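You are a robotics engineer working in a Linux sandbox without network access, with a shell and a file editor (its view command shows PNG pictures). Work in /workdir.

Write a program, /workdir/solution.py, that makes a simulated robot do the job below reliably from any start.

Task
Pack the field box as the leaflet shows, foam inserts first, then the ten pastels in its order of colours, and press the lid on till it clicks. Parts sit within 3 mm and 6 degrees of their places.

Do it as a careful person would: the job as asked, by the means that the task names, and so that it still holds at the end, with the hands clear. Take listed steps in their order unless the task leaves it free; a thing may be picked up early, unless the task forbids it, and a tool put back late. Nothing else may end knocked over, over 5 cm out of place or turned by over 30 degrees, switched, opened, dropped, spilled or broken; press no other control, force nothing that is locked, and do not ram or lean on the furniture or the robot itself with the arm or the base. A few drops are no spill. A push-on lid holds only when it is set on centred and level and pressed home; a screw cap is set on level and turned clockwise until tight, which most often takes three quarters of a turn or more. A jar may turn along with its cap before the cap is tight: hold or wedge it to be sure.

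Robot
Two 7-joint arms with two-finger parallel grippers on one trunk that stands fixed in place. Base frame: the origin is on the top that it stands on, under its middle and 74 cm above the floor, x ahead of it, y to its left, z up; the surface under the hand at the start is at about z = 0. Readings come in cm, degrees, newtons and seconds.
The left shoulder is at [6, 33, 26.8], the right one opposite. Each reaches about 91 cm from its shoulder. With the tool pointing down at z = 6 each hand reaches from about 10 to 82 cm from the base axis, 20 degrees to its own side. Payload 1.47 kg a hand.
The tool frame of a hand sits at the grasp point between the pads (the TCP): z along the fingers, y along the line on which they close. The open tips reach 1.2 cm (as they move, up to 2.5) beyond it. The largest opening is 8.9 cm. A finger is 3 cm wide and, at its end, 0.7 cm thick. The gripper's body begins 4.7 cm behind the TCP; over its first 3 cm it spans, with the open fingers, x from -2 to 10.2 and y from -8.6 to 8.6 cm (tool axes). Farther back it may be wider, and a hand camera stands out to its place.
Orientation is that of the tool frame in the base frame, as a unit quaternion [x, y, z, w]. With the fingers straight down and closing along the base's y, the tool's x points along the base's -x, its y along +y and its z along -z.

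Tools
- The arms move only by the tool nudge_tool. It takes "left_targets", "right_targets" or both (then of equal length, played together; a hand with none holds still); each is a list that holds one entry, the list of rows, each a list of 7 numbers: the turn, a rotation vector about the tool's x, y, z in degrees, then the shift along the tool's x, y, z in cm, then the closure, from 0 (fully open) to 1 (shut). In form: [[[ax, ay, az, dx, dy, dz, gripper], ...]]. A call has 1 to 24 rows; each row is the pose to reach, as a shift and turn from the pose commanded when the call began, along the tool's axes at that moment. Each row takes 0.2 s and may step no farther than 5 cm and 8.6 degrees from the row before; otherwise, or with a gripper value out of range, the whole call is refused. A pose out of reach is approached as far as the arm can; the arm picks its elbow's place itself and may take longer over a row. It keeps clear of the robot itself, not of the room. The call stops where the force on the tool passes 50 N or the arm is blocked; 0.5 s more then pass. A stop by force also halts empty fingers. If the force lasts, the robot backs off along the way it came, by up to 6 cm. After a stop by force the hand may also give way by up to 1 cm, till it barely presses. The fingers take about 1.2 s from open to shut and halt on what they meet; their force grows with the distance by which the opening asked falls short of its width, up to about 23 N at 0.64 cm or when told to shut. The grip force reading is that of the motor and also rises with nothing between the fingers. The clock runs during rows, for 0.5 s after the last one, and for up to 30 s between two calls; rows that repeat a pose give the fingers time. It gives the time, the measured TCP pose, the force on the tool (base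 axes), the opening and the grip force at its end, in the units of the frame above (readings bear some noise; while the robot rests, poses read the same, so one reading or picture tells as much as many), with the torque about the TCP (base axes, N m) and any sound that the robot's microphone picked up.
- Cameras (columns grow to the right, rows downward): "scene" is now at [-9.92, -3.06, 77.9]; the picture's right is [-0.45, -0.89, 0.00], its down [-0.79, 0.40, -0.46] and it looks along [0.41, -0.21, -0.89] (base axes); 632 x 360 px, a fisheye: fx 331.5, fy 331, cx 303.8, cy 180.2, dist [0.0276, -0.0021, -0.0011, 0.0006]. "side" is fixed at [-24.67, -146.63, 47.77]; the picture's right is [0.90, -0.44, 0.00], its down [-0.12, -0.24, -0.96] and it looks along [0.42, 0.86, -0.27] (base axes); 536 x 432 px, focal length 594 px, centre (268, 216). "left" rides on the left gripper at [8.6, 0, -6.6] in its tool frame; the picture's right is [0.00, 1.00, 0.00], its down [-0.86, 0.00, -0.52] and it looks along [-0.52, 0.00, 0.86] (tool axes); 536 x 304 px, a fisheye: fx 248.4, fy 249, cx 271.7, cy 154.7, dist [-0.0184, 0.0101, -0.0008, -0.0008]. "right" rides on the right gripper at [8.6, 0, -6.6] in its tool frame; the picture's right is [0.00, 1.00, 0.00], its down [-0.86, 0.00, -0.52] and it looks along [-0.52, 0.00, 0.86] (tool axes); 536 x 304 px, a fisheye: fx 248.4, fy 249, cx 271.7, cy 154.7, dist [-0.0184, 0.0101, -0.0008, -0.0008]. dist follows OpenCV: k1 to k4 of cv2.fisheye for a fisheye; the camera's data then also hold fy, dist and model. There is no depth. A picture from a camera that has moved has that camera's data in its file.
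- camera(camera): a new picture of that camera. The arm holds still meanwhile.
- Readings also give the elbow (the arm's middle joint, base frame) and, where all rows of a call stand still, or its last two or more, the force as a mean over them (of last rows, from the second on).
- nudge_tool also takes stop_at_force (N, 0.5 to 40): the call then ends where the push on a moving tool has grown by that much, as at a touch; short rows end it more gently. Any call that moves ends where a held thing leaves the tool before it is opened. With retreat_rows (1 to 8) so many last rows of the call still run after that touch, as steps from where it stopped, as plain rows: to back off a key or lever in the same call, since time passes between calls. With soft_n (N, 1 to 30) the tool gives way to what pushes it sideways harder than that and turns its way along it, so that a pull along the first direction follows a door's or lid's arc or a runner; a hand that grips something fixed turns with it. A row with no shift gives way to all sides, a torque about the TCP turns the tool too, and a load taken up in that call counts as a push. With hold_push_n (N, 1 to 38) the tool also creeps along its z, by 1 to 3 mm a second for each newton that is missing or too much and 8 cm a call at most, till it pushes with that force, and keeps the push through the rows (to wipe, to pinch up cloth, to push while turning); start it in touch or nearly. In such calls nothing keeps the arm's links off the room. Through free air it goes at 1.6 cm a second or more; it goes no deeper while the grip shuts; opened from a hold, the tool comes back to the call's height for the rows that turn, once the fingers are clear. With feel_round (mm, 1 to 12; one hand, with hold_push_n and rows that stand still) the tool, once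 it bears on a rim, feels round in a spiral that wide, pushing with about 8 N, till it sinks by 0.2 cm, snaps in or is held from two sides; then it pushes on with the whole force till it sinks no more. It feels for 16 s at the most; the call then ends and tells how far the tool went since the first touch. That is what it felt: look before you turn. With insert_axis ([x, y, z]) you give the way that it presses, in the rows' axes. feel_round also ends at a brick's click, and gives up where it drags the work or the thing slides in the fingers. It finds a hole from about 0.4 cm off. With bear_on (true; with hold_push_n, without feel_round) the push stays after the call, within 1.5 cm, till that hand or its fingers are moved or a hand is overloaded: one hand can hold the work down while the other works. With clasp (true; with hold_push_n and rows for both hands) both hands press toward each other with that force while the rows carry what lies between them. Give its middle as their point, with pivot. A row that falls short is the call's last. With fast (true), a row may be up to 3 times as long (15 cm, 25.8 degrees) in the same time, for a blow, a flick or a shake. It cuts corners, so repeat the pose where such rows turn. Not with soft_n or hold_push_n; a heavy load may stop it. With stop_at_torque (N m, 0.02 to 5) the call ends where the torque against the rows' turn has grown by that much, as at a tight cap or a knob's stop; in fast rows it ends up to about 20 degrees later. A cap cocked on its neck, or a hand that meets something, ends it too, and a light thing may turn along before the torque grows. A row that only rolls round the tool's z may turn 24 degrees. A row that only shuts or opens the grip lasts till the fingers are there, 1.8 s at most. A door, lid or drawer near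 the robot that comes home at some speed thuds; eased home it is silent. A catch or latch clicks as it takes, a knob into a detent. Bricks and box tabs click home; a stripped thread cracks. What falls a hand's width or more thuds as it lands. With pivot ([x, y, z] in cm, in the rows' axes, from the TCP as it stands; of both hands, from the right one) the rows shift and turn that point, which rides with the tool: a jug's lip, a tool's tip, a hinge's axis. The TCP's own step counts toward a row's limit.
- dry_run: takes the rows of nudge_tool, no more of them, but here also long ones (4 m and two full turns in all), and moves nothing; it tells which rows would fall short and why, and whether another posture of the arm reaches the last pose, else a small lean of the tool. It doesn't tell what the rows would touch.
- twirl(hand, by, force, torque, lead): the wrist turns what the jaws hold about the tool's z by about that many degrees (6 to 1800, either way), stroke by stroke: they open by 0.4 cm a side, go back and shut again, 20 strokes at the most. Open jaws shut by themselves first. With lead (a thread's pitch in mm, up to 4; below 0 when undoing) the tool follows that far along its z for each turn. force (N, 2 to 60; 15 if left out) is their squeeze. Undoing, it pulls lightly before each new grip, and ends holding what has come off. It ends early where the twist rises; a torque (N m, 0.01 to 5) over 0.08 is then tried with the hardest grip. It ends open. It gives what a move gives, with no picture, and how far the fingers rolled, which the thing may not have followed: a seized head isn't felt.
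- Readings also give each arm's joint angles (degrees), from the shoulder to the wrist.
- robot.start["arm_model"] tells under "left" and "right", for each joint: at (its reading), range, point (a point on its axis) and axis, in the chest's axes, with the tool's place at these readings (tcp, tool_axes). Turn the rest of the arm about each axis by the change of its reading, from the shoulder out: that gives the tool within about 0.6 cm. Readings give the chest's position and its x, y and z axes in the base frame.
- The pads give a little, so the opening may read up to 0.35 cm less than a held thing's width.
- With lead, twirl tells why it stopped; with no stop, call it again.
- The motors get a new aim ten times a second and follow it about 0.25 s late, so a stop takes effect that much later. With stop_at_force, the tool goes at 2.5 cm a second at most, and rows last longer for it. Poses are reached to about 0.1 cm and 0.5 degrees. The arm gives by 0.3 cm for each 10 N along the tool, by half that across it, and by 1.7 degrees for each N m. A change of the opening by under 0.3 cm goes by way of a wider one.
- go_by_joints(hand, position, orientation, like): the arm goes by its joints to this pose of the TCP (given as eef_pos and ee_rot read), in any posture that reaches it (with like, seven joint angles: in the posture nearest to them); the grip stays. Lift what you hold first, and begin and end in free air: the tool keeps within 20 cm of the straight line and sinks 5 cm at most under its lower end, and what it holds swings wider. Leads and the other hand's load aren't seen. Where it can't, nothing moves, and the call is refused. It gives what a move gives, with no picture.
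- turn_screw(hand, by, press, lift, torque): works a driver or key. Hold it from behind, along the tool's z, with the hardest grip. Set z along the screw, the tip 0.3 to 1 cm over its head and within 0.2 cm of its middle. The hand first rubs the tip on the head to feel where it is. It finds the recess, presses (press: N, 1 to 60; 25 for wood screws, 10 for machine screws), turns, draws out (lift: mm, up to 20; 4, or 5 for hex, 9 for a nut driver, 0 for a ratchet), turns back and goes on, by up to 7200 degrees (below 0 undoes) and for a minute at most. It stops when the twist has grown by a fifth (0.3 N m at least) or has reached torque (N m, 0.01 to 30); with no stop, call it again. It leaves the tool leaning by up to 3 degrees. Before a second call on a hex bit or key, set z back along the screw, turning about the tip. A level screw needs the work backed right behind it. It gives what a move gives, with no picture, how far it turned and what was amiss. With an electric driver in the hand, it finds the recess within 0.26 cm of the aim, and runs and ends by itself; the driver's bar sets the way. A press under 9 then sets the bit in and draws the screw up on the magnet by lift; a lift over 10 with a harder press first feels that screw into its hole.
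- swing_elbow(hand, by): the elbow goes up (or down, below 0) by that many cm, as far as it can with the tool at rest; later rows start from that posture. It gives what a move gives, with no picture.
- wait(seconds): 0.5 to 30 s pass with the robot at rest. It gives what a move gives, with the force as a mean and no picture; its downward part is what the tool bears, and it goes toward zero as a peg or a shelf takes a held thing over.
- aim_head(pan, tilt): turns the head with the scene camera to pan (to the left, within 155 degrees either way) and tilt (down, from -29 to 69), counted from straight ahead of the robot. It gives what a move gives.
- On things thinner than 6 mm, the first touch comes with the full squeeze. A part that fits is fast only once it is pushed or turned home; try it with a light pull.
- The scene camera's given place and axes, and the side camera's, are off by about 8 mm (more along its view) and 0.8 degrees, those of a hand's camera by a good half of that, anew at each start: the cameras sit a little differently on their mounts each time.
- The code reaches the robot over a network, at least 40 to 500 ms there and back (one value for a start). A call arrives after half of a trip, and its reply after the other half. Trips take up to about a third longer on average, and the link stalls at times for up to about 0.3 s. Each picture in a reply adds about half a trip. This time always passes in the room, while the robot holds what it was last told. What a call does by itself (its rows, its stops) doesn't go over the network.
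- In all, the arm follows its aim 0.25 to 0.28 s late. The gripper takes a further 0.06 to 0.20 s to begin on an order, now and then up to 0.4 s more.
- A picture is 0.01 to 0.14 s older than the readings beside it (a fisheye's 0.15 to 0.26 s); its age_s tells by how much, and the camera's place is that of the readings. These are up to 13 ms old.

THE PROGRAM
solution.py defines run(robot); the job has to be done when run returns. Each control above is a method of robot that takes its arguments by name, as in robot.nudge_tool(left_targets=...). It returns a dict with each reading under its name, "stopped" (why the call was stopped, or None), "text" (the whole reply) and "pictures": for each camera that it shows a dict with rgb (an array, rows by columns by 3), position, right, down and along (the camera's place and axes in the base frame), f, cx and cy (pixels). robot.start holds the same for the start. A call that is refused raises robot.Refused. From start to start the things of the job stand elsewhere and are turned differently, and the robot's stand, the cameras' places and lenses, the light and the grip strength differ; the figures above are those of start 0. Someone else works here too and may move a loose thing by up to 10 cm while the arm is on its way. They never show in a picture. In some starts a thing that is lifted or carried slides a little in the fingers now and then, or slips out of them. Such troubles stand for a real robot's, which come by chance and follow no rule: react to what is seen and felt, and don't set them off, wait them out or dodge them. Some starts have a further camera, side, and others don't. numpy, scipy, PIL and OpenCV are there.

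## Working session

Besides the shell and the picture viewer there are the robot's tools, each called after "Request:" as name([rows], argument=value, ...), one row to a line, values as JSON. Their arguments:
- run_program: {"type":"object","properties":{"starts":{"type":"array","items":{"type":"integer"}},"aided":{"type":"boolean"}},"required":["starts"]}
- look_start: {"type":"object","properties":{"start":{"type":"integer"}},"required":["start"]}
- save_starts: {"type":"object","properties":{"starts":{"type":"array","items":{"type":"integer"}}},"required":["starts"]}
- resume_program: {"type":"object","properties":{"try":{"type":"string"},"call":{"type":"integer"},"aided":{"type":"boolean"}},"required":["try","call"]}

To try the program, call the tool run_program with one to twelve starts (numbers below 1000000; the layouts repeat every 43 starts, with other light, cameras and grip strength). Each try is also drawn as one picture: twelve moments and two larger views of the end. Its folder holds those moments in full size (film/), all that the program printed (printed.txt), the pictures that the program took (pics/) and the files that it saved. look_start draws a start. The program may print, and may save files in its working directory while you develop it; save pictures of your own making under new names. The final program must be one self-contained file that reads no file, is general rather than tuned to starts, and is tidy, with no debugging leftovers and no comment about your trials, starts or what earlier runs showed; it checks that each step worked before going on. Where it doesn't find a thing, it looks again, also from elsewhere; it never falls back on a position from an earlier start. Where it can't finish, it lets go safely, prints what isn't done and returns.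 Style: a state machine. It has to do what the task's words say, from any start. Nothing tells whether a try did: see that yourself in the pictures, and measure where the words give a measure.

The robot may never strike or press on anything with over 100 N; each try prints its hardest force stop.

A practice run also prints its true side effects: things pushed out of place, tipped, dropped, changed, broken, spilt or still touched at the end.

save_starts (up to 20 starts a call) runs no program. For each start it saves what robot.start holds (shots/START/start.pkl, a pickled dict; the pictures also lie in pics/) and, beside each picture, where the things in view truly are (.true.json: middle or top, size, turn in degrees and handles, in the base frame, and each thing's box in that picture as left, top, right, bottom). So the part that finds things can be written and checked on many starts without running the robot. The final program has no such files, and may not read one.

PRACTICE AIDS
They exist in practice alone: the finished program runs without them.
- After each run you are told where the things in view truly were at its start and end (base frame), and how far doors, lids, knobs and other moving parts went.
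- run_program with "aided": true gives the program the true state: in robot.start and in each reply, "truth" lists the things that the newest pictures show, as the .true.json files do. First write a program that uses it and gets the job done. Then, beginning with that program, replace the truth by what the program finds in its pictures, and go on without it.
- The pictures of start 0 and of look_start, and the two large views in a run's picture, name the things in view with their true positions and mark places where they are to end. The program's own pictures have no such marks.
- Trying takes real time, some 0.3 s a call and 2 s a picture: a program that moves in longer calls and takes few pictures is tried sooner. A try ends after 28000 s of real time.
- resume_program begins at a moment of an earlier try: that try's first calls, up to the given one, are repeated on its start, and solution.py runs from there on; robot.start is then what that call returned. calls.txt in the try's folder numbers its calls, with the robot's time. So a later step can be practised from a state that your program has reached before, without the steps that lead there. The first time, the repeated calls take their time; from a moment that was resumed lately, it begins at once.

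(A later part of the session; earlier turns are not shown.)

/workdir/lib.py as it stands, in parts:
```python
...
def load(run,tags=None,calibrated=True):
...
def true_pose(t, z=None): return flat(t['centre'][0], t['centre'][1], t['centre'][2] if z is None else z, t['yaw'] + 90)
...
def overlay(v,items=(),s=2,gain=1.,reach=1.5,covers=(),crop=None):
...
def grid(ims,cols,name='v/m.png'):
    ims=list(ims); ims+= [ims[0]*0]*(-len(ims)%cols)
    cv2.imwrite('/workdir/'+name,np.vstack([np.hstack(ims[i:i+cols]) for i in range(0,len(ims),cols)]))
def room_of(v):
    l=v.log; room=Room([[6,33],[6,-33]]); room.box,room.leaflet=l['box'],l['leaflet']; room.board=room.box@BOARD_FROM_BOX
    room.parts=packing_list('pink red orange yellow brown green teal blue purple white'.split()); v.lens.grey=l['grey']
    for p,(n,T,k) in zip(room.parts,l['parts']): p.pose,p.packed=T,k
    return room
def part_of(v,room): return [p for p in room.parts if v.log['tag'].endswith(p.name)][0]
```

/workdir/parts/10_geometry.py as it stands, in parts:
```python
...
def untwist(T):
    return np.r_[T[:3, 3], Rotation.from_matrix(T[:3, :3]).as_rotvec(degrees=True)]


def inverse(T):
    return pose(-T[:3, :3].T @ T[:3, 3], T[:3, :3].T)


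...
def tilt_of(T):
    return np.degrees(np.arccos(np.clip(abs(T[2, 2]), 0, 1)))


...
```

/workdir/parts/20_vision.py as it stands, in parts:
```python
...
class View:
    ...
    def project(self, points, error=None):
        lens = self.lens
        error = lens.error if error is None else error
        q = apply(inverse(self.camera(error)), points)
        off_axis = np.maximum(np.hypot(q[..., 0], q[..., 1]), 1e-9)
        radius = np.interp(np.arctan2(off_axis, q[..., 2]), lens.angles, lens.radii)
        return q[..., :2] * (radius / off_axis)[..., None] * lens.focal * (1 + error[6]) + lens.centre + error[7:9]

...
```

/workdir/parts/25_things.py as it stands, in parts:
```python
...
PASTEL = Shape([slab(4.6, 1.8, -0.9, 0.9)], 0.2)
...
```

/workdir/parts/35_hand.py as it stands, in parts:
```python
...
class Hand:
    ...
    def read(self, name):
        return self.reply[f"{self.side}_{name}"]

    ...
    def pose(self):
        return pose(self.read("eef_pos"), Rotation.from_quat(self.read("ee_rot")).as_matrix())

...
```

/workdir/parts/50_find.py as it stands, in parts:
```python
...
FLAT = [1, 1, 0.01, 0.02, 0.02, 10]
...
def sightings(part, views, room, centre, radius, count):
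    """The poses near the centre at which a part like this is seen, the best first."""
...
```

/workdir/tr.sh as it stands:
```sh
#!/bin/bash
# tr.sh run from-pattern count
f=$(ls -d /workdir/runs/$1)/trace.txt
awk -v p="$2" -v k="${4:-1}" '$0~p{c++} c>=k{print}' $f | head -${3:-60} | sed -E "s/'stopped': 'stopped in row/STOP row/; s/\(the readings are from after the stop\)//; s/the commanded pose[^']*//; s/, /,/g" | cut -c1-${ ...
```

```bash
cd /workdir && cat parts/50_find.py parts/55_plan.py parts/90_run.py parts/00_head.py; cat dev_common.py dev_job.py lib.py
```

```text
# ---------------------------------------------------------------------------
# Finding things
# ---------------------------------------------------------------------------

class Chart:
    """Pictures laid out flat on a level plane, in which rectangles of a colour are sought."""

    def __init__(self, views, room, centre, radius, z, cell=0.4):
        self.cell, self.grey = cell, views[0].lens.grey
        steps = np.arange(-radius, radius + cell / 2, cell)
        self.points = np.stack(np.meshgrid(centre[0] + steps, centre[1] + steps, [z], indexing="ij"), -1)[:, :, 0]
        points = self.points.reshape(-1, 3)
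        self.colours, self.weights = [], []
        for view in views:
            seen = view.sees(points, border=1)
            ground = view.eye + (points - view.eye) * view.eye[2] / (view.eye[2] - z)
            for T, solids in room.screens():
                seen[seen] = ~hidden_by(solids, apply(inverse(T), view.eye), apply(inverse(T), ground[seen]))
            weight = seen * ((view.eye[2] - z) / np.linalg.norm(points - view.eye, axis=1)) ** 6
            self.colours.append(view.colours(self.points))
            self.weights.append(weight.reshape(self.points.shape[:2]))

    def kernel(self, size, yaw, ring, offset):
        """Weights that take the mean around a rectangle from the mean inside it."""
        half = int((np.hypot(*size) / 2 + 1.5 * ring + abs(offset)) / self.cell) + 1
        x, y = np.mgrid[-half:half + 1, -half:half + 1] * self.cell
        c, s = np.cos(np.radians(yaw)), np.sin(np.radians(yaw))
        out = np.maximum(np.abs(c * x + s * y - offset) - size[0] / 2, np.abs(c * y - s * x) - size[1] / 2)
        inside = np.clip(0.5 - out / self.cell, 0, 1)
        around = np.clip(0.5 - (np.abs(out - ring) - ring / 2) / self.cell, 0, 1)
        return inside / inside.sum() - around / around.sum()

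    def find(self, colour, rectangles, count, yaws=None, ring=0.9):
        """The best places for a pattern of rectangles (size, offset along x, sign), with their scores."""
        weight = np.sum(self.weights, 0)
        if not weight.any():
            return []
        like = sum(w * likeness(rgb, self.grey, colour) for rgb, w in zip(self.colours, self.weights))
        like = np.where(weight > 0, like / (weight + 1e-12), np.nan)
        like = np.nan_to_num(like - np.nanmedian(like)).astype(np.float32)
        size = rectangles[0][0]
        yaws = np.arange(0, 180, 70 / max(size)) if yaws is None else yaws
        scores = np.array([sum(sign * cv2.filter2D(like, -1, self.kernel(size, yaw, ring, offset),
                                                   borderType=cv2.BORDER_CONSTANT)
                               for size, offset, sign in rectangles) for yaw in yaws])
        best, found = scores.max(0), []
        for _ in range(count):
            i, j = np.unravel_index(best.argmax(), best.shape)
            found.append((best[i, j], flat(*self.points[i, j], yaws[scores[:, i, j].argmax()])))
            local = apply(inverse(found[-1][1]), self.points)
            best[(np.abs(local[..., :2]) < 0.85 * np.array(size)).all(-1)] = -9
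        return found


def along_sight(T, eye, z):
    """The pose T slid along the line of sight from the eye to the height z."""
    return pose(eye + (T[:3, 3] - eye) * (z - eye[2]) / (T[2, 3] - eye[2]), T[:3, :3])


FLAT = [1, 1, 0.01, 0.02, 0.02, 10]
FREE = [1, 1, 0.7, 12, 12, 10]


def find_box(view, room):
    """The rough pose of the wooden box on its grey board, or None."""
    chart = Chart([view], room, view.eye, 60, BOX_LEDGE, cell=1.0)
    pattern = [((15.3, 21.9), 0, 1), ((30, 76), BOARD_FROM_BOX[0, 3], -1)]
    for score, T in chart.find("warm", pattern, 3, yaws=np.arange(-90, 90, 3), ring=2.0):
        T, match = fit([BOX_OUTLINE], [view.keyed("warm")], at_height(T, 0), [2, 2, 1, 0.1, 0.1, 5], MEDIUM)
        if score > 0.6 and match > 0.5:
            return along_sight(T, view.eye, 0)
    return None


def calibrate(views, box):
    """Finds the box's exact pose together with the camera's error and its picture of grey."""
    spread = [2, 2, 0.03, 0.05, 0.05, 4]
    box, _ = fit([BOX_OUTLINE], [view.keyed("warm") for view in views], box, spread, (24, 18) + COARSE[:-2],
                 calibrate=True)
    box, match = fit([BOX], views, box, spread, (4,) + FINE + FINE, calibrate=True)
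    around = apply(box, [[x, y, BOARD_TOP] for x in np.arange(-10, 9) for y in (-14, -13, -12, 12)])
    views[0].lens.grey = np.median(np.vstack([view.colours(around[view.sees(around)]) for view in views]), 0)
    return box, match


def find_leaflet(views, box):
    """The pose of the leaflet's face, which leans back behind the box, or None."""
    face = box @ shift(11.3, 0, 0.5) @ turn("y", LEAFLET_LEAN)
    across = np.arange(-40, 40.1, 0.5)
    points = apply(face, [[(0, y, z) for y in across] for z in np.arange(1, 12)])
    votes = np.zeros(len(across))
    for view in views:
        tint, _ = tint_and_level(view.colours(points), view.lens.grey)
        seen = view.sees(points.reshape(-1, 3)).reshape(points.shape[:2])
        votes += (seen * ((np.linalg.norm(tint, axis=-1) < 0.1) - 0.25)).sum(0)
    middle = across[np.argmax([votes[np.abs(across - y) < LEAFLET.hull[3]].sum() for y in across])]
    face, match = fit([LEAFLET], views, face @ shift(y=middle), [1, 2, 0.5, 2, 0.5, 1], (8, 6, 4, 3, 2))
    return face if match > 0.6 else None


def read_leaflet(views, face):
    """The ten colours in the order of the leaflet's view from above, or None."""
    swatches = apply(face, LEAFLET_SWATCHES)
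    tints = [tint_and_level(view.colours(swatches), view.lens.grey)[0] for view in views if view.sees(swatches).all()]
    if not tints:
        return None
    printed = 0.7 * np.array([TINTS[colour] for colour in COLOURS])
    cost = np.linalg.norm(np.median(tints, 0)[:, None] - printed, axis=2)
    places, colours = linear_sum_assignment(cost ** 2)
    return [COLOURS[c] for c in colours] if cost[places, colours].max() < 0.45 else None


def sightings(part, views, room, centre, radius, count):
    """The poses near the centre at which a part like this is seen, the best first."""
    size = part.outline.hull[1:4:2] * 2
    chart = Chart(views, room, centre, radius, part.outline.hull[5] - part.hull[4] + 0.7, 0.4 if radius > 20 else 0.25)
    found = []
    for score, rough in chart.find(part.colour, [(size, 0, 1)], count):
        seeing = sorted((view for view in views if view.sees(rough[None, :3, 3])[0]),
                        key=lambda view: np.linalg.norm(view.eye - rough[:3, 3]))
        if score > 0.25 and seeing:
            T, match = measure(part, seeing[:2], rough, room)
            found.append((min(score, 0.7) + match, T))
    return [T for merit, T in sorted(found, key=lambda pair: -pair[0]) if merit > 1.2]


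def measure(part, views, rough, room):
    """The pose of a loose part near the rough one, and how well it matches the pictures."""
    nearest = min(views, key=lambda view: np.linalg.norm(view.eye - rough[:3, 3]))
    keyed = [view.keyed(part.colour) for view in views]
    covers = room.screens() + room.packed_covers(part)
    results = []
    for level in room.levels_near(rough):
        T = along_sight(rough, nearest.eye, level + part.outline.hull[5] - part.hull[4])
        T = T @ shift(z=-part.outline.hull[5])
        for spread in (FLAT, FREE):
            rest, _ = fit([part.outline], keyed, T, spread, (12, 8, 5), covers)
            rest, match = fit(part.shapes, views, rest, spread, (4,) + FINE, covers)
            favour = (-0.1, 0.06, 0.2)[room.support(rest, part.hull, level)] if spread is FLAT else 0
            results.append((match + favour, match, rest))
    _, match, T = max(results, key=lambda result: result[0])
    return T, match


def follow_box(view, room, covers=()):
    """Corrects the poses of the box, which may slide, and of the inserts in it. Tells whether it was seen."""
    hiding = list(covers) + [(part.pose, part.solids) for part in room.parts if part.packed]
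    keyed = [view.keyed("warm")]

    def refine(T):
        return fit([BOX], [view], T, [0.15, 0.15, 0.01, 0.02, 0.02, 0.4], (4,) + FINE, hiding)

    def outline(T):
        return fit([BOX_OUTLINE], keyed, at_height(T, 0), [1, 1, 0.01, 0.02, 0.02, 3], (20, 14, 9, 6), covers)[0]

    fits = [refine(room.box), refine(outline(room.box))]
    if max(match for _, match in fits) < 0.6:
        chart = Chart([view], room, room.box[:3, 3], 28, BOX_RIM - 0.5, cell=0.5)
        yaws = yaw_of(room.box) + np.arange(-45, 46, 3)
        pattern = [((15.3, 21.9), 0, 1), ((12.2, 18.8), 0, -0.7)]
        fits += [refine(outline(T)) for score, T in chart.find("warm", pattern, 2, yaws) if score > 0.4]
    T, match = max(fits, key=lambda result: result[1])
    if match < 0.55:
        return False
    room.move_box(fits[0][0] if fits[0][1] > match - 0.04 else T)
    for insert in room.parts:
        if insert.packed and insert.kind == "insert":
            hiding = list(covers) + room.packed_covers(insert)
            T, match = fit([INSERT_SLOTS], [view], insert.pose, [0.07, 0.07, 0.01, 0.02, 0.02, 0.2], FINE, hiding)
            if match > 0.6:
                insert.pose = T
    return True


def seated_pose(part, view, room):
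    """The part's pose if the picture shows it sitting in its place, or else None."""
    place = room.place_of(part)
    shapes = [INSERT_SLOTS] if part.kind == "insert" else part.shapes
    T, match = fit(shapes, [view], place, [0.2, 0.2, 0.3, 5, 5, 3], (4,) + FINE, room.packed_covers(part))
    distance, angle = gap(T, place)
    if match > 0.6 and distance < 0.35 and angle < 5:
        return flat(*T[:2, 3], place[2, 3], yaw_of(T))
    return None

# ---------------------------------------------------------------------------
# Choosing grasps and places
# ---------------------------------------------------------------------------

HOVER = 8.0


class Grasp:
    """A way to hold a part: the tool's pose in the part's frame.

    A part can be packed straight from a direct grasp; from any other it is set down and taken anew."""

    def __init__(self, tip, yaw, pitch, width, opening, direct, cost):
        self.tool = (shift(*tip) @ turn("z", yaw) @ FINGERS_DOWN @ turn("y", pitch)
                     @ shift(z=-tip_reach(width)))
        self.width, self.opening, self.direct, self.cost = width, opening, direct, cost


def dip(pitch):
    """How far a finger tip's corner lies under its middle when the hand leans."""
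    return 1.5 * abs(np.sin(np.radians(pitch)))


def pastel_grasps():
    """Across its width or by its ends; a direct grasp leaves enough of it free to enter the slot."""
    for yaw, pitch, spare, slide, skew in itertools.product(
            (0, 180, 90, 270), range(-60, 61, 15), (1.6, 0.8), (0, 1.2, -1.2), (0, 20, -20)):
        across, direct = yaw % 180 == 0, abs(pitch) <= 15
        if (skew and (direct or spare < 1)) or (not across and (slide or skew)):
            continue
        width = 1.8 if across else 4.6
        tip = (slide, 0, -0.9 + (0.65 if direct else 0.3) + dip(pitch))
        cost = abs(pitch) / 15 + 1.5 * (not across) + 2 * (1.6 - spare) + 1.5 * abs(slide) + abs(skew) / 5
        yield Grasp(tip, yaw + skew, pitch, width, width + spare + 0.07 * abs(skew), direct, cost)


def insert_grasps():
    """With the fingers in two of its slots, or else across its width."""
    for yaw, pitch, y in itertools.product((0, 180), (0, 12, -12), (0, 3.6, -3.6)):
        yield Grasp((0, y, 0.92 - SLOT_DEPTH + dip(pitch)), yaw, pitch, 5.2, 6.3, True, abs(pitch) / 4 + abs(y))
    for yaw, pitch, y in itertools.product((90, 270), range(-45, 46, 15), (0, 3.6, -3.6, 7.2, -7.2)):
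        yield Grasp((0, y, -0.45 + dip(pitch)), yaw, pitch, 5.6, 7.2, False, abs(pitch) / 15 + abs(y) / 2)


def lid_grasps():
    """Across the bar of its handle."""
    for yaw, pitch in itertools.product((90, 270), (0, 15, -15, 30, -30)):
        yield Grasp((0, 0, 3.2 + dip(pitch)), yaw, pitch, 1.4, 4.0, True, abs(pitch) / 10)


def clear_of_ground(grasps, bottom):
    """Those grasps with which the part can be set down flat."""
    kept = []
    for grasp in grasps:
        points, radii = hand_spheres(grasp.opening)
        if (apply(grasp.tool, points)[:, 2] - 1.2 * radii).min() > bottom + 0.2:
            kept.append(grasp)
    return kept


GRASPS = {"insert": clear_of_ground(insert_grasps(), -0.8), "pastel": clear_of_ground(pastel_grasps(), -0.9),
          "lid": clear_of_ground(lid_grasps(), 0)}


def strain(chain, joints):
    """A cost that grows as a posture nears the joints' limits, or is stretched or twisted."""
    spare = np.minimum(joints - chain.low, chain.high - joints)
    return (4 * (np.maximum(0, 1 - spare / 20) ** 2).sum(1) + np.maximum(0, 45 - joints[:, 3]) / 15
            + (joints[:, 2] / 25) ** 2 + (joints[:, 4] / 60) ** 2)


def packing_pose(pilot, part, held, opening):
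    """Of the part's two poses in its place, the one that the hand reaches best with this hold, or None."""
    poses = [pilot.room.place_of(part) @ turn("z", yaw) for yaw in (0, 180)]
    tools = [shift(z=0.3) @ T @ inverse(held) for T in poses]
    joints, good = pilot.feasible(tools, opening, 0.05, but=[part])
    cost = strain(pilot.hand.chain, joints) + np.abs(joints[:, 6]) / 200 + 99 * ~good
    return poses[cost.argmin()] if good.any() else None


def choose_grasp(pilot, part):
    """The best grasp of the part where it lies, or None."""
    grasps = [grasp for grasp in GRASPS[part.kind] if grasp not in part.bad_grasps]
    tools = np.array([part.pose @ grasp.tool for grasp in grasps])
    joints, good = pilot.hand.chain.solve(tools)
    cost = np.array([grasp.cost + 12 * (not grasp.direct) for grasp in grasps]) + strain(pilot.hand.chain, joints)
    best = np.inf, None
    for index in sorted(np.flatnonzero(good), key=lambda index: cost[index]):
        if cost[index] > best[0]:
            break
        grasp, approach = grasps[index], [tools[index] @ shift(z=-back) for back in (0, 1.5, 3, 5, HOVER)]
        clearance = pilot.room.hand_clearance(approach, grasp.opening, but=[part]).min()
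        total = cost[index] + 12 * max(0, 0.5 - clearance)
        if (clearance > 0.12 and total < best[0]
                and pilot.feasible(approach[::4], grasp.opening, 0, but=[part])[1].all()
                and (not grasp.direct or packing_pose(pilot, part, inverse(grasp.tool), grasp.width + 0.6) is not None)):
            best = total, grasp
    return best[1]


def free_spot(pilot, part, held, opening):
    """A pose on flat, free ground from which the part is easy to take anew, or None."""
    room, hand, hull = pilot.room, pilot.hand, part.hull
    spots = []
    for x, y, yaw in itertools.product(np.arange(-30, 8, 3), np.arange(-48, 31, 3), range(0, 360, 30)):
        T = room.box @ flat(x, y, 0, yaw)
        level = room.flat_level(T, hull) if 27 < np.linalg.norm(T[:2, 3] - hand.chain.shoulder[:2]) < 62 else None
        if level is not None:
            spots.append(at_height(T, level - hull[4]))
    spots = np.array(spots)
    sole = list(itertools.product(np.linspace(*hull[0:2], 5), np.linspace(*hull[2:4], int(hull[3]) + 2), [hull[4] + 1]))
    space = room.clearance(np.array([apply(T, sole) for T in spots]), but=[part], ground=False)
    tools = spots @ inverse(held)
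    cost = (np.linalg.norm(spots[:, :2, 3] - hand.pose[:2, 3], axis=1) + 15 * np.maximum(0, 3.5 - space)
            + [abs(wrap(yaw_of(tool) - yaw_of(hand.pose))) / 10 for tool in tools])
    best = [index for index in cost.argsort() if space[index] > 1.0][:400]
    if not best:
        return None
    joints, good = pilot.feasible(shift(z=0.4) @ tools[best], opening, 0.1, but=[part])
    good &= pilot.feasible(shift(z=5) @ tools[best], opening, 0.1, but=[part])[1]
    return spots[best][np.argmin(cost[best] + 10 * strain(hand.chain, joints) + 999 * ~good)] if good.any() else None


class HoleSearch:
    """Where a hole may be, around where it was seen, given the places at which the part met its rim."""

    def __init__(self):
        steps = np.arange(-0.4, 0.41, 0.02)
        self.offsets = np.stack(np.meshgrid(steps, steps, indexing="ij"), -1)
        self.belief = (1 + (self.offsets ** 2).sum(-1) / 0.15 ** 2) ** -3

    def best(self):
        chance = ndimage.gaussian_filter(self.belief, 3.5, mode="constant")
        return self.offsets[np.unravel_index(chance.argmax(), chance.shape)]

    def missed(self, offset, contact):
        """The part stood at this offset and bore on the rim at the contact, in halves of its own size."""
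        beyond = offset - self.offsets
        fits = (np.abs(beyond) < 0.09).all(-1)
        agrees = ((beyond * np.sign(contact) > 0.08) & (np.abs(contact) > 0.5)).any(-1)
        self.belief *= np.where(fits, 0.1, np.where(agrees, 1.0, 0.25))


def run(robot):
    Job(robot).run()
import itertools

import cv2
import numpy as np
from scipy import ndimage
from scipy.optimize import linear_sum_assignment
from scipy.spatial.transform import Rotation


# ---- development harness ----
import pickle, traceback, time as _time
np.set_printoptions(precision=2, suppress=True, linewidth=170)
LOG = []
TRUTH = []
class Spy:
    def __init__(s, robot): s.r = robot; s.start = robot.start; s.Refused = robot.Refused; s.t = 0; s.n = 0; s.lines = []
    def __getattr__(s, name):
        def call(**kw):
            s.n += 1
            try: r = getattr(s.r, name)(**kw)
            except s.r.Refused as e:
                s.lines.append(f'{s.n} {name} REFUSED {e}'); raise
            if r.get('truth') is not None and name == 'camera': TRUTH[:] = r['truth']
            s.t = r.get('time_s', s.t)
            o = {k: v for k, v in kw.items() if 'targets' not in k and k not in ('position', 'orientation', 'like', 'hand')}
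            extra = {k: v for k, v in r.items() if not k.startswith(('left_', 'right_', 'chest', 'head', 'right joints', 'left joints', 'stopped ', 'stops so')) and k not in ('text', 'truth', 'pictures', 'time_s', 'taken') and v is not None}
            if name not in ('camera', 'wait'):
                s.lines.append(f"{s.n} {s.t} {name[:5]} {o or ''} p{r.get('right_eef_pos')} f{r.get('right_mean force', r.get('right_force'))} w{r.get('right_grip_width')} {str(extra or '')[:110]}")
            return r
        return call
SPY = [None]
def say(*a):
    SPY[0].lines.append('# ' + ' '.join(str(x) for x in a))
_look = Hand.look
TAG = ['']
def _spy_look(self):
    v = _look(self)
    LOG.append(dict(n=SPY[0].n, tag=TAG[0], tool=v.tool, opening=v.opening, error=v.lens.error.copy(), truth=list(TRUTH)))
    SPY[0].lines.append(f'{SPY[0].n} look #{len(LOG) - 1} {TAG[0]}')
    return v
Hand.look = _spy_look
def harness(robot, body):
    SPY[0] = Spy(robot)
    try: body(SPY[0])
    except Exception:
        SPY[0].lines.append(traceback.format_exc()); print('CRASH', traceback.format_exc()[-600:])
    pic = {k: v for k, v in robot.start['pictures']['right'].items() if k != 'rgb'}
    tool = pose(robot.start['right_eef_pos'], Rotation.from_quat(robot.start['right_ee_rot']).as_matrix())
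    pickle.dump(dict(log=LOG, pic=pic, tool=tool), open('log.pkl', 'wb'))
    open('trace.txt', 'w').write('\n'.join(SPY[0].lines) + '\n')
def true_box():
    ts = list(TRUTH) + list(SPY[0].start.get('truth', []))
    return [t for t in ts if 'field box' in t['name']][0], [t for t in ts if 'leaflet' in t['name']][0]
def true_pose(t, z=None):
    return flat(t['centre'][0], t['centre'][1], t['centre'][2] if z is None else z, t['yaw'] + 90)
_fit = fit
FITS = []; LAST = []
def fit(*a, **k):
    r = _fit(*a, **k); FITS.append(r[1]); LAST[:] = [r[0]]; return r
def rel(T, U): return untwist(inverse(U) @ T)
def true_of(job):
    p = job.part
    if p is None: return None
    c = [t for t in TRUTH if (p.colour if p.kind == 'pastel' else p.kind) in t['name']]
    return c
_missed = HoleSearch.missed
MISS = [0]
def _m(self, o, c):
    _missed(self, o, c); MISS[0] += 1; say('MISS at', o, 'contact', c, 'next', self.best())
HoleSearch.missed = _m
def _run(self):
    state = self.clear_the_view; n = 0; self.events = []
    while state is not None:
        name = state.__name__; TAG[0] = name + ' ' + (self.part.name if self.part else '')
        say('=====', TAG[0]); FITS.clear(); t0 = _time.process_time(); first = len(LOG)
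        before = None if self.held is None else self.held.copy()
        state = state(); n += 1
        info = f'-> {state and state.__name__} cpu {_time.process_time() - t0:.1f} fits {np.array(FITS[-4:])}'
        p = self.part
        if name == 'approach' and p.pose is not None and self.grasp:
            g = self.grasp
            info += f' pose {p.pose[:3, 3]} yaw {yaw_of(p.pose):.1f} tilt {tilt_of(p.pose):.1f} grasp w{g.width} o{g.opening:.1f} d{g.direct} lean {tilt_of(g.tool):.0f} at {g.tool[:2, 3]} q {self.hand.joints} true {[(t["centre"], t["yaw"], t["tilt"]) for t in true_of(self)]}'
        if name in ('carry', 'set_down') and self.held is not None:
            info += f' held {rel(self.held, inverse(self.grasp.tool))} est {(self.hand.pose @ self.held)[:3, 3]} true {[t["centre"] for t in true_of(self)]}'
        if name == 'check_part' and p.pose is not None: info += f' at {rel(LAST[0], self.target)}'
        for l in LOG[first:]:
            l.update(held=self.held, held0=before, parts=[(q.name, q.pose, q.packed) for q in self.room.parts], box=self.room.box, leaflet=self.room.leaflet, grey=self.hand.lens.grey, target=getattr(self, 'target', None))
        say(info)
        if state is not None and state.__name__ in ('look_again', 'dropped', 'set_down') or name == 'survey' and n > 5:
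            self.events.append(f"{p.colour}:{name}>{state.__name__}")
        if STOP and p is not None and p.name.startswith(STOP): break
        if n > 250 or STOP and len(self.events) > 3: break
    print('t', SPY[0].t, 'looks', len(LOG), 'misses', MISS[0], ' '.join(self.events))
Job.run = _run
def run(robot): harness(robot, lambda r: Job(r).run())
import pickle,time,glob,os,json
for f in sorted(glob.glob('/workdir/parts/*.py')): exec(compile(open(f).read(),f,'exec'))
from plan import things
np.set_printoptions(precision=2,suppress=True,linewidth=170)
def load(run,tags=None,calibrated=True):
    run=glob.glob(f'/workdir/runs/{run}')[0]
    D=pickle.load(open(run+'/log.pkl','rb')); lens=Lens(D['pic'],D['tool'])
    if calibrated: lens.error=D['log'][-1]['error'].copy()
    out=[]; files=sorted(glob.glob(run+"/pics/*_right.png"),key=lambda f:int(os.path.basename(f).split("_")[0]))[1:]
    for i,l in enumerate(D['log']):
        if tags is None or i in tags or any(isinstance(t,str) and l['tag'].startswith(t) for t in tags):
            rgb=cv2.imread(files[i])[...,::-1]
            v=View(rgb,l['tool'],l['opening'],lens); v.log=l; v.i=i; out.append(v)
    return out
def true_pose(t, z=None): return flat(t['centre'][0], t['centre'][1], t['centre'][2] if z is None else z, t['yaw'] + 90)
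def tr(s,name): return [t for t in things(s%43) if name in t['name']]
def overlay(v,items=(),s=2,gain=1.,reach=1.5,covers=(),crop=None):
    im=cv2.resize(np.clip(v.rgb[...,::-1]*gain,0,255).astype(np.uint8),None,fx=s,fy=s,interpolation=cv2.INTER_CUBIC)
    for shape,T in items:
        eye=apply(inverse(T),v.eye); vis=~hidden_by(shape.solids,eye,shape.points+0.01*(shape.upper+shape.lower))
        for p in v.project(apply(T,shape.points[vis])): cv2.circle(im,tuple(((p+.5)*s-.5).round().astype(int).tolist()),1 if s>1.5 else 0,(255,0,255),-1)
        P,n,uv,_=find_edges(v,shape,T,reach,covers)
        if len(P):
            r=((v.project(apply(T,P))-uv)*n).sum(1)
            for p,e in zip(uv,r): cv2.circle(im,tuple(((p+.5)*s-.5).round().astype(int).tolist()),1 if s>1.5 else 0,(0,255,0) if abs(e)<.8 else (0,0,255),-1)
    if crop is not None: im=im[int(crop[1]*s):int(crop[3]*s),int(crop[0]*s):int(crop[2]*s)].copy()
    cv2.putText(im,str(getattr(v,'i','')),(3,14),0,.5,(0,255,255),1)
    return im
def grid(ims,cols,name='v/m.png'):
    ims=list(ims); ims+= [ims[0]*0]*(-len(ims)%cols)
    cv2.imwrite('/workdir/'+name,np.vstack([np.hstack(ims[i:i+cols]) for i in range(0,len(ims),cols)]))
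def room_of(v):
    l=v.log; room=Room([[6,33],[6,-33]]); room.box,room.leaflet=l['box'],l['leaflet']; room.board=room.box@BOARD_FROM_BOX
    room.parts=packing_list('pink red orange yellow brown green teal blue purple white'.split()); v.lens.grey=l['grey']
    for p,(n,T,k) in zip(room.parts,l['parts']): p.pose,p.packed=T,k
    return room
def part_of(v,room): return [p for p in room.parts if v.log['tag'].endswith(p.name)][0]
```

```bash
cd /workdir && grep -n -E '^# -> |=====' runs/012_start33/trace.txt | grep -A1 -E 'carry|check_part' | grep -v '^--' | cut -c1-200 | sed -E 's/est .*//' | paste - - | cut -c1-220; grep -n 'look #' runs/012_start33/trace.txt | grep carry
```

```text
47:# -> carry cpu 0.0 fits []	48:# ===== carry back foam insert
51:# -> insert cpu 0.9 fits [0.72 0.68 1.   0.63] held [ 0.03 -0.02  0.02 -0.04 -0.4  -0.19] 	68:# -> check_part cpu 0.0 fits []
69:# ===== check_part back foam insert	71:# -> choose_part cpu 0.3 fits [0.88 1.   0.89 0.93] at [-0.05  0.01 -0.07 -0.02 -0.45  0.3 ]
84:# -> carry cpu 0.0 fits []	85:# ===== carry front foam insert
88:# -> insert cpu 0.9 fits [0.78 1.   0.82 0.61] held [-0.    0.03 -0.01 -0.08  1.01 -0.21] 	101:# -> check_part cpu 0.0 fits []
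102:# ===== check_part front foam insert	104:# -> choose_part cpu 0.3 fits [1.   0.94 0.86 0.91] at [  -0.08    0.02   -0.05   -1.01    0.4  -179.52]
117:# -> carry cpu 0.0 fits []	118:# ===== carry pink pastel
121:# -> set_down cpu 0.9 fits [1.   0.77 0.92 0.83] held [-0.07 -0.03  0.49 -0.15  4.57  0.23] 	143:# -> carry cpu 0.0 fits []
144:# ===== carry pink pastel	147:# -> insert cpu 0.7 fits [1.   0.77 0.92 0.93] held [ 0.01 -0.03  0.04 -0.02  0.22  0.2 ] 
163:# -> check_part cpu 0.0 fits []	164:# ===== check_part pink pastel
166:# -> choose_part cpu 0.3 fits [0.97 0.99 0.91 0.97] at [ -0.11   0.07  -0.09   1.7   -0.16 179.8 ]	179:# -> carry cpu 0.0 fits []
180:# ===== carry red pastel	183:# -> insert cpu 0.7 fits [1.   0.8  0.91 0.9 ] held [ 0.03 -0.03  0.05 -0.01  1.15  0.16] 
199:# -> check_part cpu 0.0 fits []	200:# ===== check_part red pastel
202:# -> choose_part cpu 0.4 fits [0.97 0.95 0.93 1.  ] at [   0.11   -0.03   -0.04    4.3    -2.77 -179.67]	215:# -> carry cpu 0.0 fits []
216:# ===== carry orange pastel	219:# -> insert cpu 0.7 fits [1.   0.82 0.84 0.91] held [-0.02  0.03 -0.01  0.02 -1.15  0.18] 
235:# -> check_part cpu 0.0 fits []	236:# ===== check_part orange pastel
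238:# -> choose_part cpu 0.4 fits [0.86 1.   0.97 0.95] at [-0.04  0.05 -0.01  1.52  2.86 -0.02]	251:# -> carry cpu 0.0 fits []
252:# ===== carry yellow pastel	256:# -> set_down cpu 0.7 fits [1.   0.95 0.89 0.8 ] held [-0.27 -0.03  0.39 -0.04  2.86  0.21] 
278:# -> carry cpu 0.0 fits []	279:# ===== carry yellow pastel
282:# -> insert cpu 0.7 fits [1.   0.82 0.78 0.88] held [-0.01 -0.03  0.01  0.    0.76  0.14] 	298:# -> check_part cpu 0.0 fits []
299:# ===== check_part yellow pastel	301:# -> choose_part cpu 0.4 fits [0.97 0.97 1.   1.  ] at [  0.09   0.01   0.04  -6.62  -0.23 179.71]
314:# -> carry cpu 0.0 fits []	315:# ===== carry brown pastel
318:# -> insert cpu 0.8 fits [1.   0.92 0.33 0.95] held [ 0.17 -0.03 -0.01  0.    1.26  0.2 ] 	353:# -> check_part cpu 0.0 fits []
354:# ===== check_part brown pastel	356:# -> choose_part cpu 0.4 fits [1.   0.33 0.97 0.75] at [   0.09    0.01   -0.03    5.2    -3.06 -178.32]
370:# -> carry cpu 0.0 fits []	371:# ===== carry green pastel
375:# -> insert cpu 0.9 fits [1.   0.77 0.08 0.99] held [ 0.2  -0.03 -0.03  0.04  0.65  0.17] 	392:# -> check_part cpu 0.0 fits []
393:# ===== check_part green pastel	395:# -> choose_part cpu 0.5 fits [0.82 0.   0.96 0.92] at [   0.02    0.01   -0.15    2.34    0.98 -179.58]
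411:# -> carry cpu 0.0 fits []	412:# ===== carry teal pastel
415:# -> set_down cpu 0.9 fits [1.   0.84 0.08 0.79] held [-0.02 -0.11  0.12 -0.22  0.23  0.3 ] 	437:# -> carry cpu 0.0 fits []
438:# ===== carry teal pastel	441:# -> insert cpu 0.5 fits [1.   0.76 0.17 0.9 ] held [ 0.15 -0.02 -0.09  0.05  2.27  0.13] 
455:# -> check_part cpu 0.0 fits []	456:# ===== check_part teal pastel
458:# -> choose_part cpu 0.3 fits [0.76 0.17 0.99 0.93] at [  -0.03   -0.03   -0.14   -0.8    -0.33 -179.72]	479:# -> carry cpu 0.0 fits []
480:# ===== carry blue pastel	485:# -> set_down cpu 0.8 fits [1.   0.58 0.   0.78] held [ 0.   -0.01  0.05  1.93 -0.03 -0.01] 
507:# -> carry cpu 0.0 fits []	508:# ===== carry blue pastel
511:# -> insert cpu 0.5 fits [1.   0.81 0.17 0.88] held [-0.01  0.03 -0.09  0.05 -1.93  0.18] 	525:# -> check_part cpu 0.0 fits []
526:# ===== check_part blue pastel	528:# -> choose_part cpu 0.3 fits [0.72 0.   0.98 0.99] at [-0.    0.1  -0.13  1.27  2.06  0.19]
542:# -> carry cpu 0.0 fits []	543:# ===== carry purple pastel
547:# -> set_down cpu 0.6 fits [1.   0.68 0.25 0.81] held [-0.05 -0.03  0.26  0.12  3.59  0.15] 	569:# -> carry cpu 0.0 fits []
570:# ===== carry purple pastel	573:# -> insert cpu 0.6 fits [1.   0.66 0.25 0.93] held [ 0.15 -0.03 -0.05  0.02  1.58  0.16] 
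587:# -> check_part cpu 0.0 fits []	588:# ===== check_part purple pastel
590:# -> choose_part cpu 0.3 fits [0.86 0.25 0.97 0.94] at [   0.02   -0.08   -0.11    1.02   -3.25 -179.66]	603:# -> carry cpu 0.0 fits []
604:# ===== carry white pastel	607:# -> insert cpu 0.9 fits [1.   0.8  0.33 0.33] held [ 0.23 -0.02 -0.11 -0.01 -2.91  0.1 ] 
619:# -> check_part cpu 0.0 fits []	620:# ===== check_part white pastel
622:# -> choose_part cpu 0.3 fits [0.87 0.08 0.42 1.  ] at [ -0.21   0.02   0.03   0.97  -0.7  179.79]	639:# -> carry cpu 0.0 fits []
640:# ===== carry lid	646:# -> set_down cpu 1.0 fits [0. 0. 0. 0.] held [ 0.02  0.22 -0.42 -2.54  0.09  0.23] 
669:# -> carry cpu 0.0 fits []	670:# ===== carry lid
676:# -> set_down cpu 1.0 fits [0. 0. 0. 0.] held [-0.03  0.02 -0.41  2.27  0.03  0.31] 	698:# -> carry cpu 0.0 fits []
699:# ===== carry lid	704:# -> set_down cpu 0.8 fits [0. 0. 0. 0.] held [-0.04 -0.16 -0.48  2.26  0.15  0.24] 
727:# -> carry cpu 0.0 fits []	728:# ===== carry lid
734:# -> set_down cpu 1.4 fits [0. 0. 0. 0.] held [ 0.06  0.03 -0.29 -1.79 -0.26  0.1 ] 	
50:47 look #11 carry back foam insert
87:73 look #14 carry front foam insert
120:95 look #17 carry pink pastel
146:114 look #20 carry pink pastel
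182:139 look #23 carry red pastel
218:164 look #26 carry orange pastel
255:190 look #29 carry yellow pastel
281:209 look #32 carry yellow pastel
317:234 look #35 carry brown pastel
374:286 look #38 carry green pastel
414:316 look #42 carry teal pastel
440:335 look #45 carry teal pastel
484:370 look #50 carry blue pastel
510:389 look #53 carry blue pastel
546:414 look #56 carry purple pastel
572:433 look #59 carry purple pastel
606:456 look #62 carry white pastel
643:483 look #66 carry lid
645:486 look #67 carry lid
673:507 look #70 carry lid
675:510 look #71 carry lid
701:529 look #74 carry lid
703:532 look #75 carry lid
731:553 look #78 carry lid
733:556 look #79 carry lid
```

```bash
cd /workdir && cat > t12.py <<'E'
exec(open('lib.py').read())
vs=load('012_start33',[17,20,29,42,50,56])
ims=[]
for v in vs:
    room=room_of(v); p=part_of(v,room); l=v.log
    T=v.tool@l['held']; T0=v.tool@l['held0']
    c=v.project(T[None,:3,3])[0]
    crop=(int(c[0])-60,int(c[1])-55,int(c[0])+60,int(c[1])+45)
    ims+= [overlay(v,[(PASTEL,T0)],3,crop=crop), overlay(v,[(PASTEL,T)],3,crop=crop)]
    t=[t for t in l['truth'] if p.colour in t['name']]
    print(v.i,p.name,T0[:3,3],T[:3,3],t[0]['centre'],t[0]['tilt'], untwist(inverse(l['held0'])@l['held']))
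grid(ims,4)
E
python3 t12.py
```

```text
17 pink pastel [ 45.89 -17.79   5.49] [ 45.96 -17.76   5.98] [46.0, -17.8, 6.0] 4 [-0.07 -0.03  0.49 -0.15  4.57  0.23]
20 pink pastel [ 46.02 -17.79   5.39] [ 46.01 -17.76   5.43] [46.1, -17.8, 5.5] 0 [ 0.01 -0.03  0.04 -0.02  0.22  0.2 ]
29 yellow pastel [ 46.13 -28.43   5.36] [ 46.41 -28.4    5.75] [46.6, -28.4, 5.8] 2 [-0.27 -0.03  0.39 -0.04  2.86  0.21]
42 teal pastel [ 39.63 -21.37   5.59] [ 39.65 -21.26   5.71] [39.6, -21.3, 5.9] 3 [-0.02 -0.11  0.12 -0.22  0.23  0.3 ]
50 blue pastel [ 39.58 -24.95   5.55] [ 39.58 -24.96   5.6 ] [39.6, -24.6, 5.8] 4 [ 0.   -0.01  0.05  1.93 -0.03 -0.01]
56 purple pastel [ 39.68 -28.42   5.5 ] [ 39.73 -28.38   5.76] [39.9, -28.4, 5.9] 3 [-0.05 -0.03  0.26  0.12  3.59  0.15]
```

View /workdir/v/m.png

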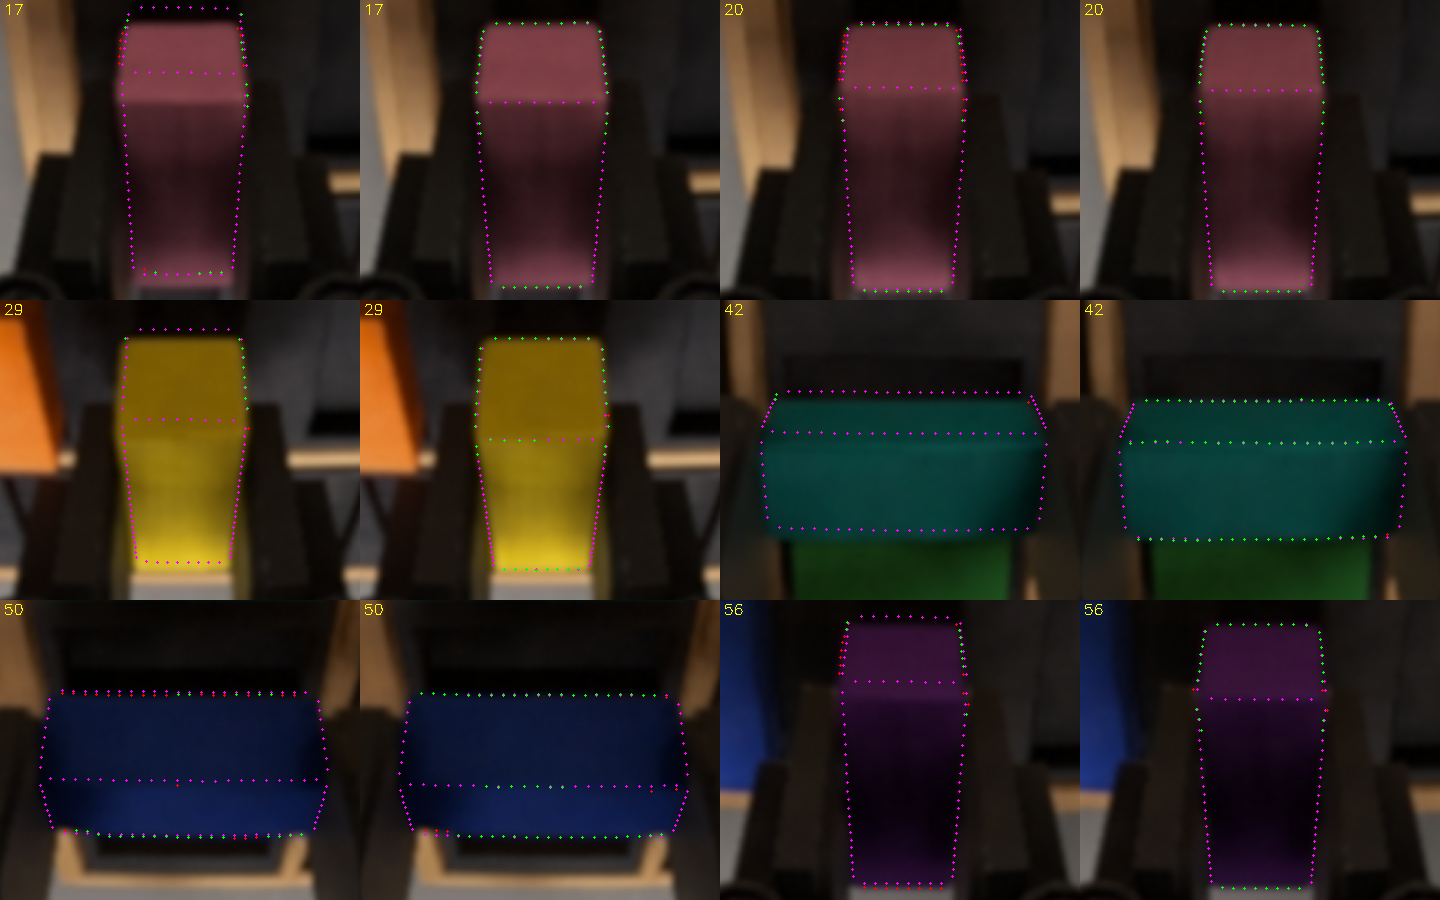

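```bash
cd /workdir && grep -E '^# -> pick' runs/012_start33/trace.txt | sed -E 's/cpu [0-9.]+ //; s/q \[[^]]*\]//' | cut -c1-260; ./tr.sh 012_start33 '===== pick pink' 8;  ./tr.sh 012_start33 '===== pick blue' 14
```

```text
# -> pick fits [0.16 0.13 0.14 0.12] pose [26.08  3.03  1.79] yaw 37.4 tilt 0.0 grasp w5.2 o6.3 dTrue lean 0 at [0. 0.]  true [([26.1, 3.0, 1.8], 127.0, 0), ([25.3, -26.5, 1.8], -96.0, 0)]
# -> pick fits [0.35 0.18 0.34 0.26] pose [ 25.26 -26.48   1.79] yaw 174.4 tilt 0.0 grasp w5.2 o6.3 dTrue lean 12 at [-0.47 -0.  ]  true [([46.0, -25.0, 2.4], 90.0, 0), ([25.3, -26.5, 1.8], -96.0, 0)]
# -> pick fits [0.39 0.24 0.33 0.21] pose [ 32.78 -65.91   0.48] yaw 72.7 tilt 3.6 grasp w1.8 o3.4 dTrue lean 0 at [-0. -0.]  true [([32.7, -66.1, 0.9], -18.0, 0)]
# -> pick fits [0.33 0.24 0.35 0.24] pose [ 27.79 -13.16   1.9 ] yaw -179.0 tilt 0.0 grasp w1.8 o3.4 dTrue lean 0 at [-0. -0.]  true [([27.8, -13.2, 1.9], 90.0, 0)]
# -> pick fits [0.35 0.28 0.45 0.13] pose [ 47.22 -52.92   1.9 ] yaw 58.3 tilt 0.0 grasp w1.8 o3.4 dTrue lean 0 at [-0. -0.]  true [([47.2, -52.9, 1.9], 147.0, 0)]
# -> pick fits [0.31 0.31 0.31 0.36] pose [ 39.05 -59.28   1.9 ] yaw 14.2 tilt 0.0 grasp w1.8 o3.4 dTrue lean 0 at [0. 0.]  true [([39.1, -59.3, 1.9], 104.0, 0)]
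# -> pick fits [0.33 0.27 0.33 0.27] pose [ 22.38 -43.87   1.37] yaw 154.4 tilt 2.2 grasp w1.8 o3.4 dTrue lean 15 at [-0.65 -0.  ]  true [([22.8, -44.1, 1.9], -116.0, 0)]
# -> pick fits [0.35 0.26 0.35 0.26] pose [ 43.06 -42.95   1.9 ] yaw -179.8 tilt 0.0 grasp w1.8 o3.4 dTrue lean 0 at [-0. -0.]  true [([43.1, -43.0, 1.9], -90.0, 0)]
# -> pick fits [0.31 0.23 0.31 0.2 ] pose [ 38.86 -66.8    0.9 ] yaw 91.9 tilt 0.0 grasp w1.8 o3.4 dTrue lean 0 at [-0. -0.]  true [([38.8, -66.8, 0.9], 1.0, 0)]
# -> pick fits [0.45 0.26 0.33 0.21] pose [ 34.39 -54.82   1.9 ] yaw 11.9 tilt 0.0 grasp w1.8 o3.4 dTrue lean 0 at [-0. -0.]  true [([34.4, -54.8, 1.9], 102.0, 0)]
# -> pick fits [0.3  0.33 0.3  0.63] pose [ 51.88 -42.     1.6 ] yaw 94.4 tilt 3.6 grasp w4.6 o6.2 dTrue lean 15 at [-0.   -0.61]  true [([51.8, -42.0, 1.9], -176.0, 0)]
# -> pick fits [0.98 0.85 0.98 1.  ] pose [ 27.73 -16.19   1.9 ] yaw 179.8 tilt 0.0 grasp w1.8 o3.4 dTrue lean 0 at [-0. -0.]  true [([27.7, -16.2, 1.9], -91.0, 0)]
# -> pick fits [0.28 0.25 0.28 0.3 ] pose [ 26.14 -64.28   1.27] yaw 55.9 tilt 14.0 grasp w4.6 o6.2 dTrue lean 15 at [-0.    0.61]  true [([25.9, -64.2, 1.6], 148.0, 17)]
# -> pick fits [0.95 0.86 0.98 0.99] pose [ 27.59 -15.79   1.9 ] yaw 0.9 tilt 0.0 grasp w1.8 o3.4 dTrue lean 0 at [0. 0.]  true [([27.7, -15.8, 1.9], 91.0, 0)]
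# -> pick fits [0.35 0.2  0.33 0.1 ] pose [ 29.83 -48.46   1.41] yaw -3.5 tilt 2.7 grasp w1.8 o3.4 dTrue lean 0 at [-0. -0.]  true [([29.6, -48.4, 1.9], -93.0, 0)]
# -> pick fits [0.33 0.26 0.35 0.11] pose [ 39.82 -43.     1.9 ] yaw 180.0 tilt 0.0 grasp w1.8 o3.4 dTrue lean 0 at [-0. -0.]  true [([39.8, -43.0, 1.9], 90.0, 0)]
# -> pick fits [0. 0. 0. 0.] pose [ 24.83 -55.35   1.9 ] yaw 59.1 tilt 0.0 grasp w1.8 o3.4 dTrue lean 0 at [-0. -0.]  true [([24.8, -55.3, 1.9], -31.0, 0)]
# -> pick fits [0.48 0.49 0.48 0.51] pose [43.32  0.54  1.8 ] yaw 0.3 tilt 0.0 grasp w1.4 o4.0 dTrue lean 0 at [ 0. -0.]  true [([43.3, 0.5, 4.5], -90.0, 0)]
# -> pick fits [0.48 0.28 0.47 0.32] pose [ 43.02 -51.51   1.  ] yaw -180.0 tilt 0.0 grasp w1.4 o4.0 dTrue lean 0 at [-0.  0.]  true [([43.0, -51.8, 3.7], 90.0, 0)]
# -> pick fits [0.73 0.59 1.   0.6 ] pose [ 42.96 -51.73   1.  ] yaw 0.1 tilt 0.0 grasp w1.4 o4.0 dTrue lean 0 at [-0.  0.]  true [([43.0, -51.7, 3.7], -90.0, 0)]
# -> pick fits [0.48 0.32 0.47 0.34] pose [ 43.05 -51.43   1.  ] yaw -0.1 tilt 0.0 grasp w1.4 o4.0 dTrue lean 0 at [ 0. -0.]  true [([43.0, -51.7, 3.7], -90.0, 0)]
# ===== pick pink pastel
89 207.7 nudge {'stop_at_force': 6} p[32.67,-66.24,5.22] f[0.9,0.4,0.1] w3.36 
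90 210.6 nudge {'stop_at_force': 4} p[32.74,-66.07,2.69] f[0.6,-0.1,0.0] w3.36 
91 212.5 nudge  p[32.74,-66.06,2.69] f[-0.38,0.04,0.13] w1.82 
92 214.0 nudge  p[32.73,-66.05,5.72] f[-0.2,-0.1,0.4] w1.82 
# -> carry cpu 0.0 fits []
# ===== carry pink pastel
93 219.6 nudge  p[45.91,-17.79,7.79] f[0.7,-0.7,0.3] w1.82 
# ===== pick blue pastel
362 706.5 nudge {'stop_at_force': 6} p[24.81,-64.69,6.1] f[-0.2,0.0,-1.0] w6.22 
363 709.5 nudge {'stop_at_force': 4} p[25.56,-64.5,3.71] f[0.3,-0.1,0.4] w6.22 
364 711.3 nudge  p[25.55,-64.51,3.74] f[0.1,0.07,0.4] w4.6 
365 712.9 nudge  p[25.5,-64.53,6.65] f[-0.1,-0.3,0.0] w4.6 
# -> carry cpu 0.0 fits []
# ===== carry blue pastel
366 718.8 nudge  p[37.15,-49.84,9.02] f[0.1,-0.3,0.2] w4.6 
367 724.4 nudge  p[40.51,-33.06,9.03] f[0.0,-1.2,0.1] w4.6 
368 728.0 nudge  p[39.55,-24.34,7.91] f[-0.1,0.0,-0.5] w4.6 
370 look #50 carry blue pastel
# -> set_down cpu 0.8 fits [1.   0.58 0.   0.78] held [ 0.   -0.01  0.05  1.93 -0.03 -0.01] est [ 39.58 -24.96   5.6 ] true [[39.6,-24.6,5.8]]
# ===== set_down blue pastel
371 734.5 nudge  p[27.61,-15.45,6.82] f[0.1,-0.7,-0.5] w4.6 
```

```bash
cd /workdir && grep -n 'look #' runs/012_start33/trace.txt | grep approach | awk '{print $3,$5}' | tr '\n' ' '; cat > t13.py <<'E'
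exec(open('lib.py').read())
import sys
run=sys.argv[1]; idx=[int(a) for a in sys.argv[2:]]
vs=load(run,idx)
ims=[]
_fit=fit
def fit(shapes,views,T,spread,*a,**k):
    r=_fit(shapes,views,T,spread,*a,**k)
    if not shapes[0].outline_only: print('   ', 'FLAT' if spread is FLAT else 'FREE', r[0][:3,3], round(tilt_of(r[0]),1), round(r[1],2))
    return r
for v in vs:
    room=room_of(v); p=part_of(v,room); l=v.log
    t=[t for t in l['truth'] if (p.colour if p.kind=='pastel' else p.kind) in t['name']][0]
    print(v.i,p.name,p.pose[:3,3],t['centre'],t['tilt'])
    est=p.pose
    s=sightings(p,[v],room,est[:3,3],6+p.hull[3],1)
    c=v.project(est[None,:3,3])[0]
    crop=(int(c[0])-50,int(c[1])-45,int(c[0])+50,int(c[1])+45)
    ims+= [overlay(v,[(PASTEL,true_pose(t))],3,crop=crop), overlay(v,[(PASTEL,est)],3,crop=crop)]
grid(ims,4)
E
python3 t13.py 012_start33 16 28 41 55
```

```text
#10 back #13 front #16 pink #19 pink #22 red #25 orange #28 yellow #31 yellow #34 brown #37 green #40 teal #41 teal #44 teal #47 blue #48 blue #49 blue #52 blue #55 purple #58 purple #61 white #64 lid #65 lid #69 lid #73 lid #77 lid 16 pink pastel [ 32.78 -65.91   0.48] [32.7, -66.1, 0.9] 0
    FLAT [ 32.67 -66.12   0.9 ] 0.0 0.62
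    FREE [ 32.78 -65.91   0.48] 3.6 0.89
    FLAT [ 32.54 -66.34   1.9 ] 0.0 0.46
    FREE [ 32.78 -65.92   0.52] 3.6 0.88
28 yellow pastel [ 22.38 -43.87   1.37] [22.8, -44.1, 1.9] 0
    FLAT [ 22.17 -43.76   0.9 ] 0.0 0.79
    FREE [ 22.38 -43.87   1.37] 2.2 0.99
    FLAT [ 22.83 -44.09   1.9 ] 0.0 0.9
    FREE [ 22.42 -43.89   1.41] 2.0 0.99
41 teal pastel [ 51.88 -42.     1.6 ] [51.8, -42.0, 1.9] 0
    FLAT [ 52.   -41.87   0.9 ] 0.0 0.87
    FREE [ 51.88 -42.     1.6 ] 3.6 1.0
    FLAT [ 51.8  -42.03   1.9 ] 0.0 0.78
    FREE [ 51.88 -42.01   1.64] 4.0 1.0
55 purple pastel [ 29.83 -48.46   1.41] [29.6, -48.4, 1.9] 0
    FLAT [ 29.56 -48.45   1.9 ] 0.0 0.79
    FREE [ 29.83 -48.46   1.41] 2.7 1.0
```

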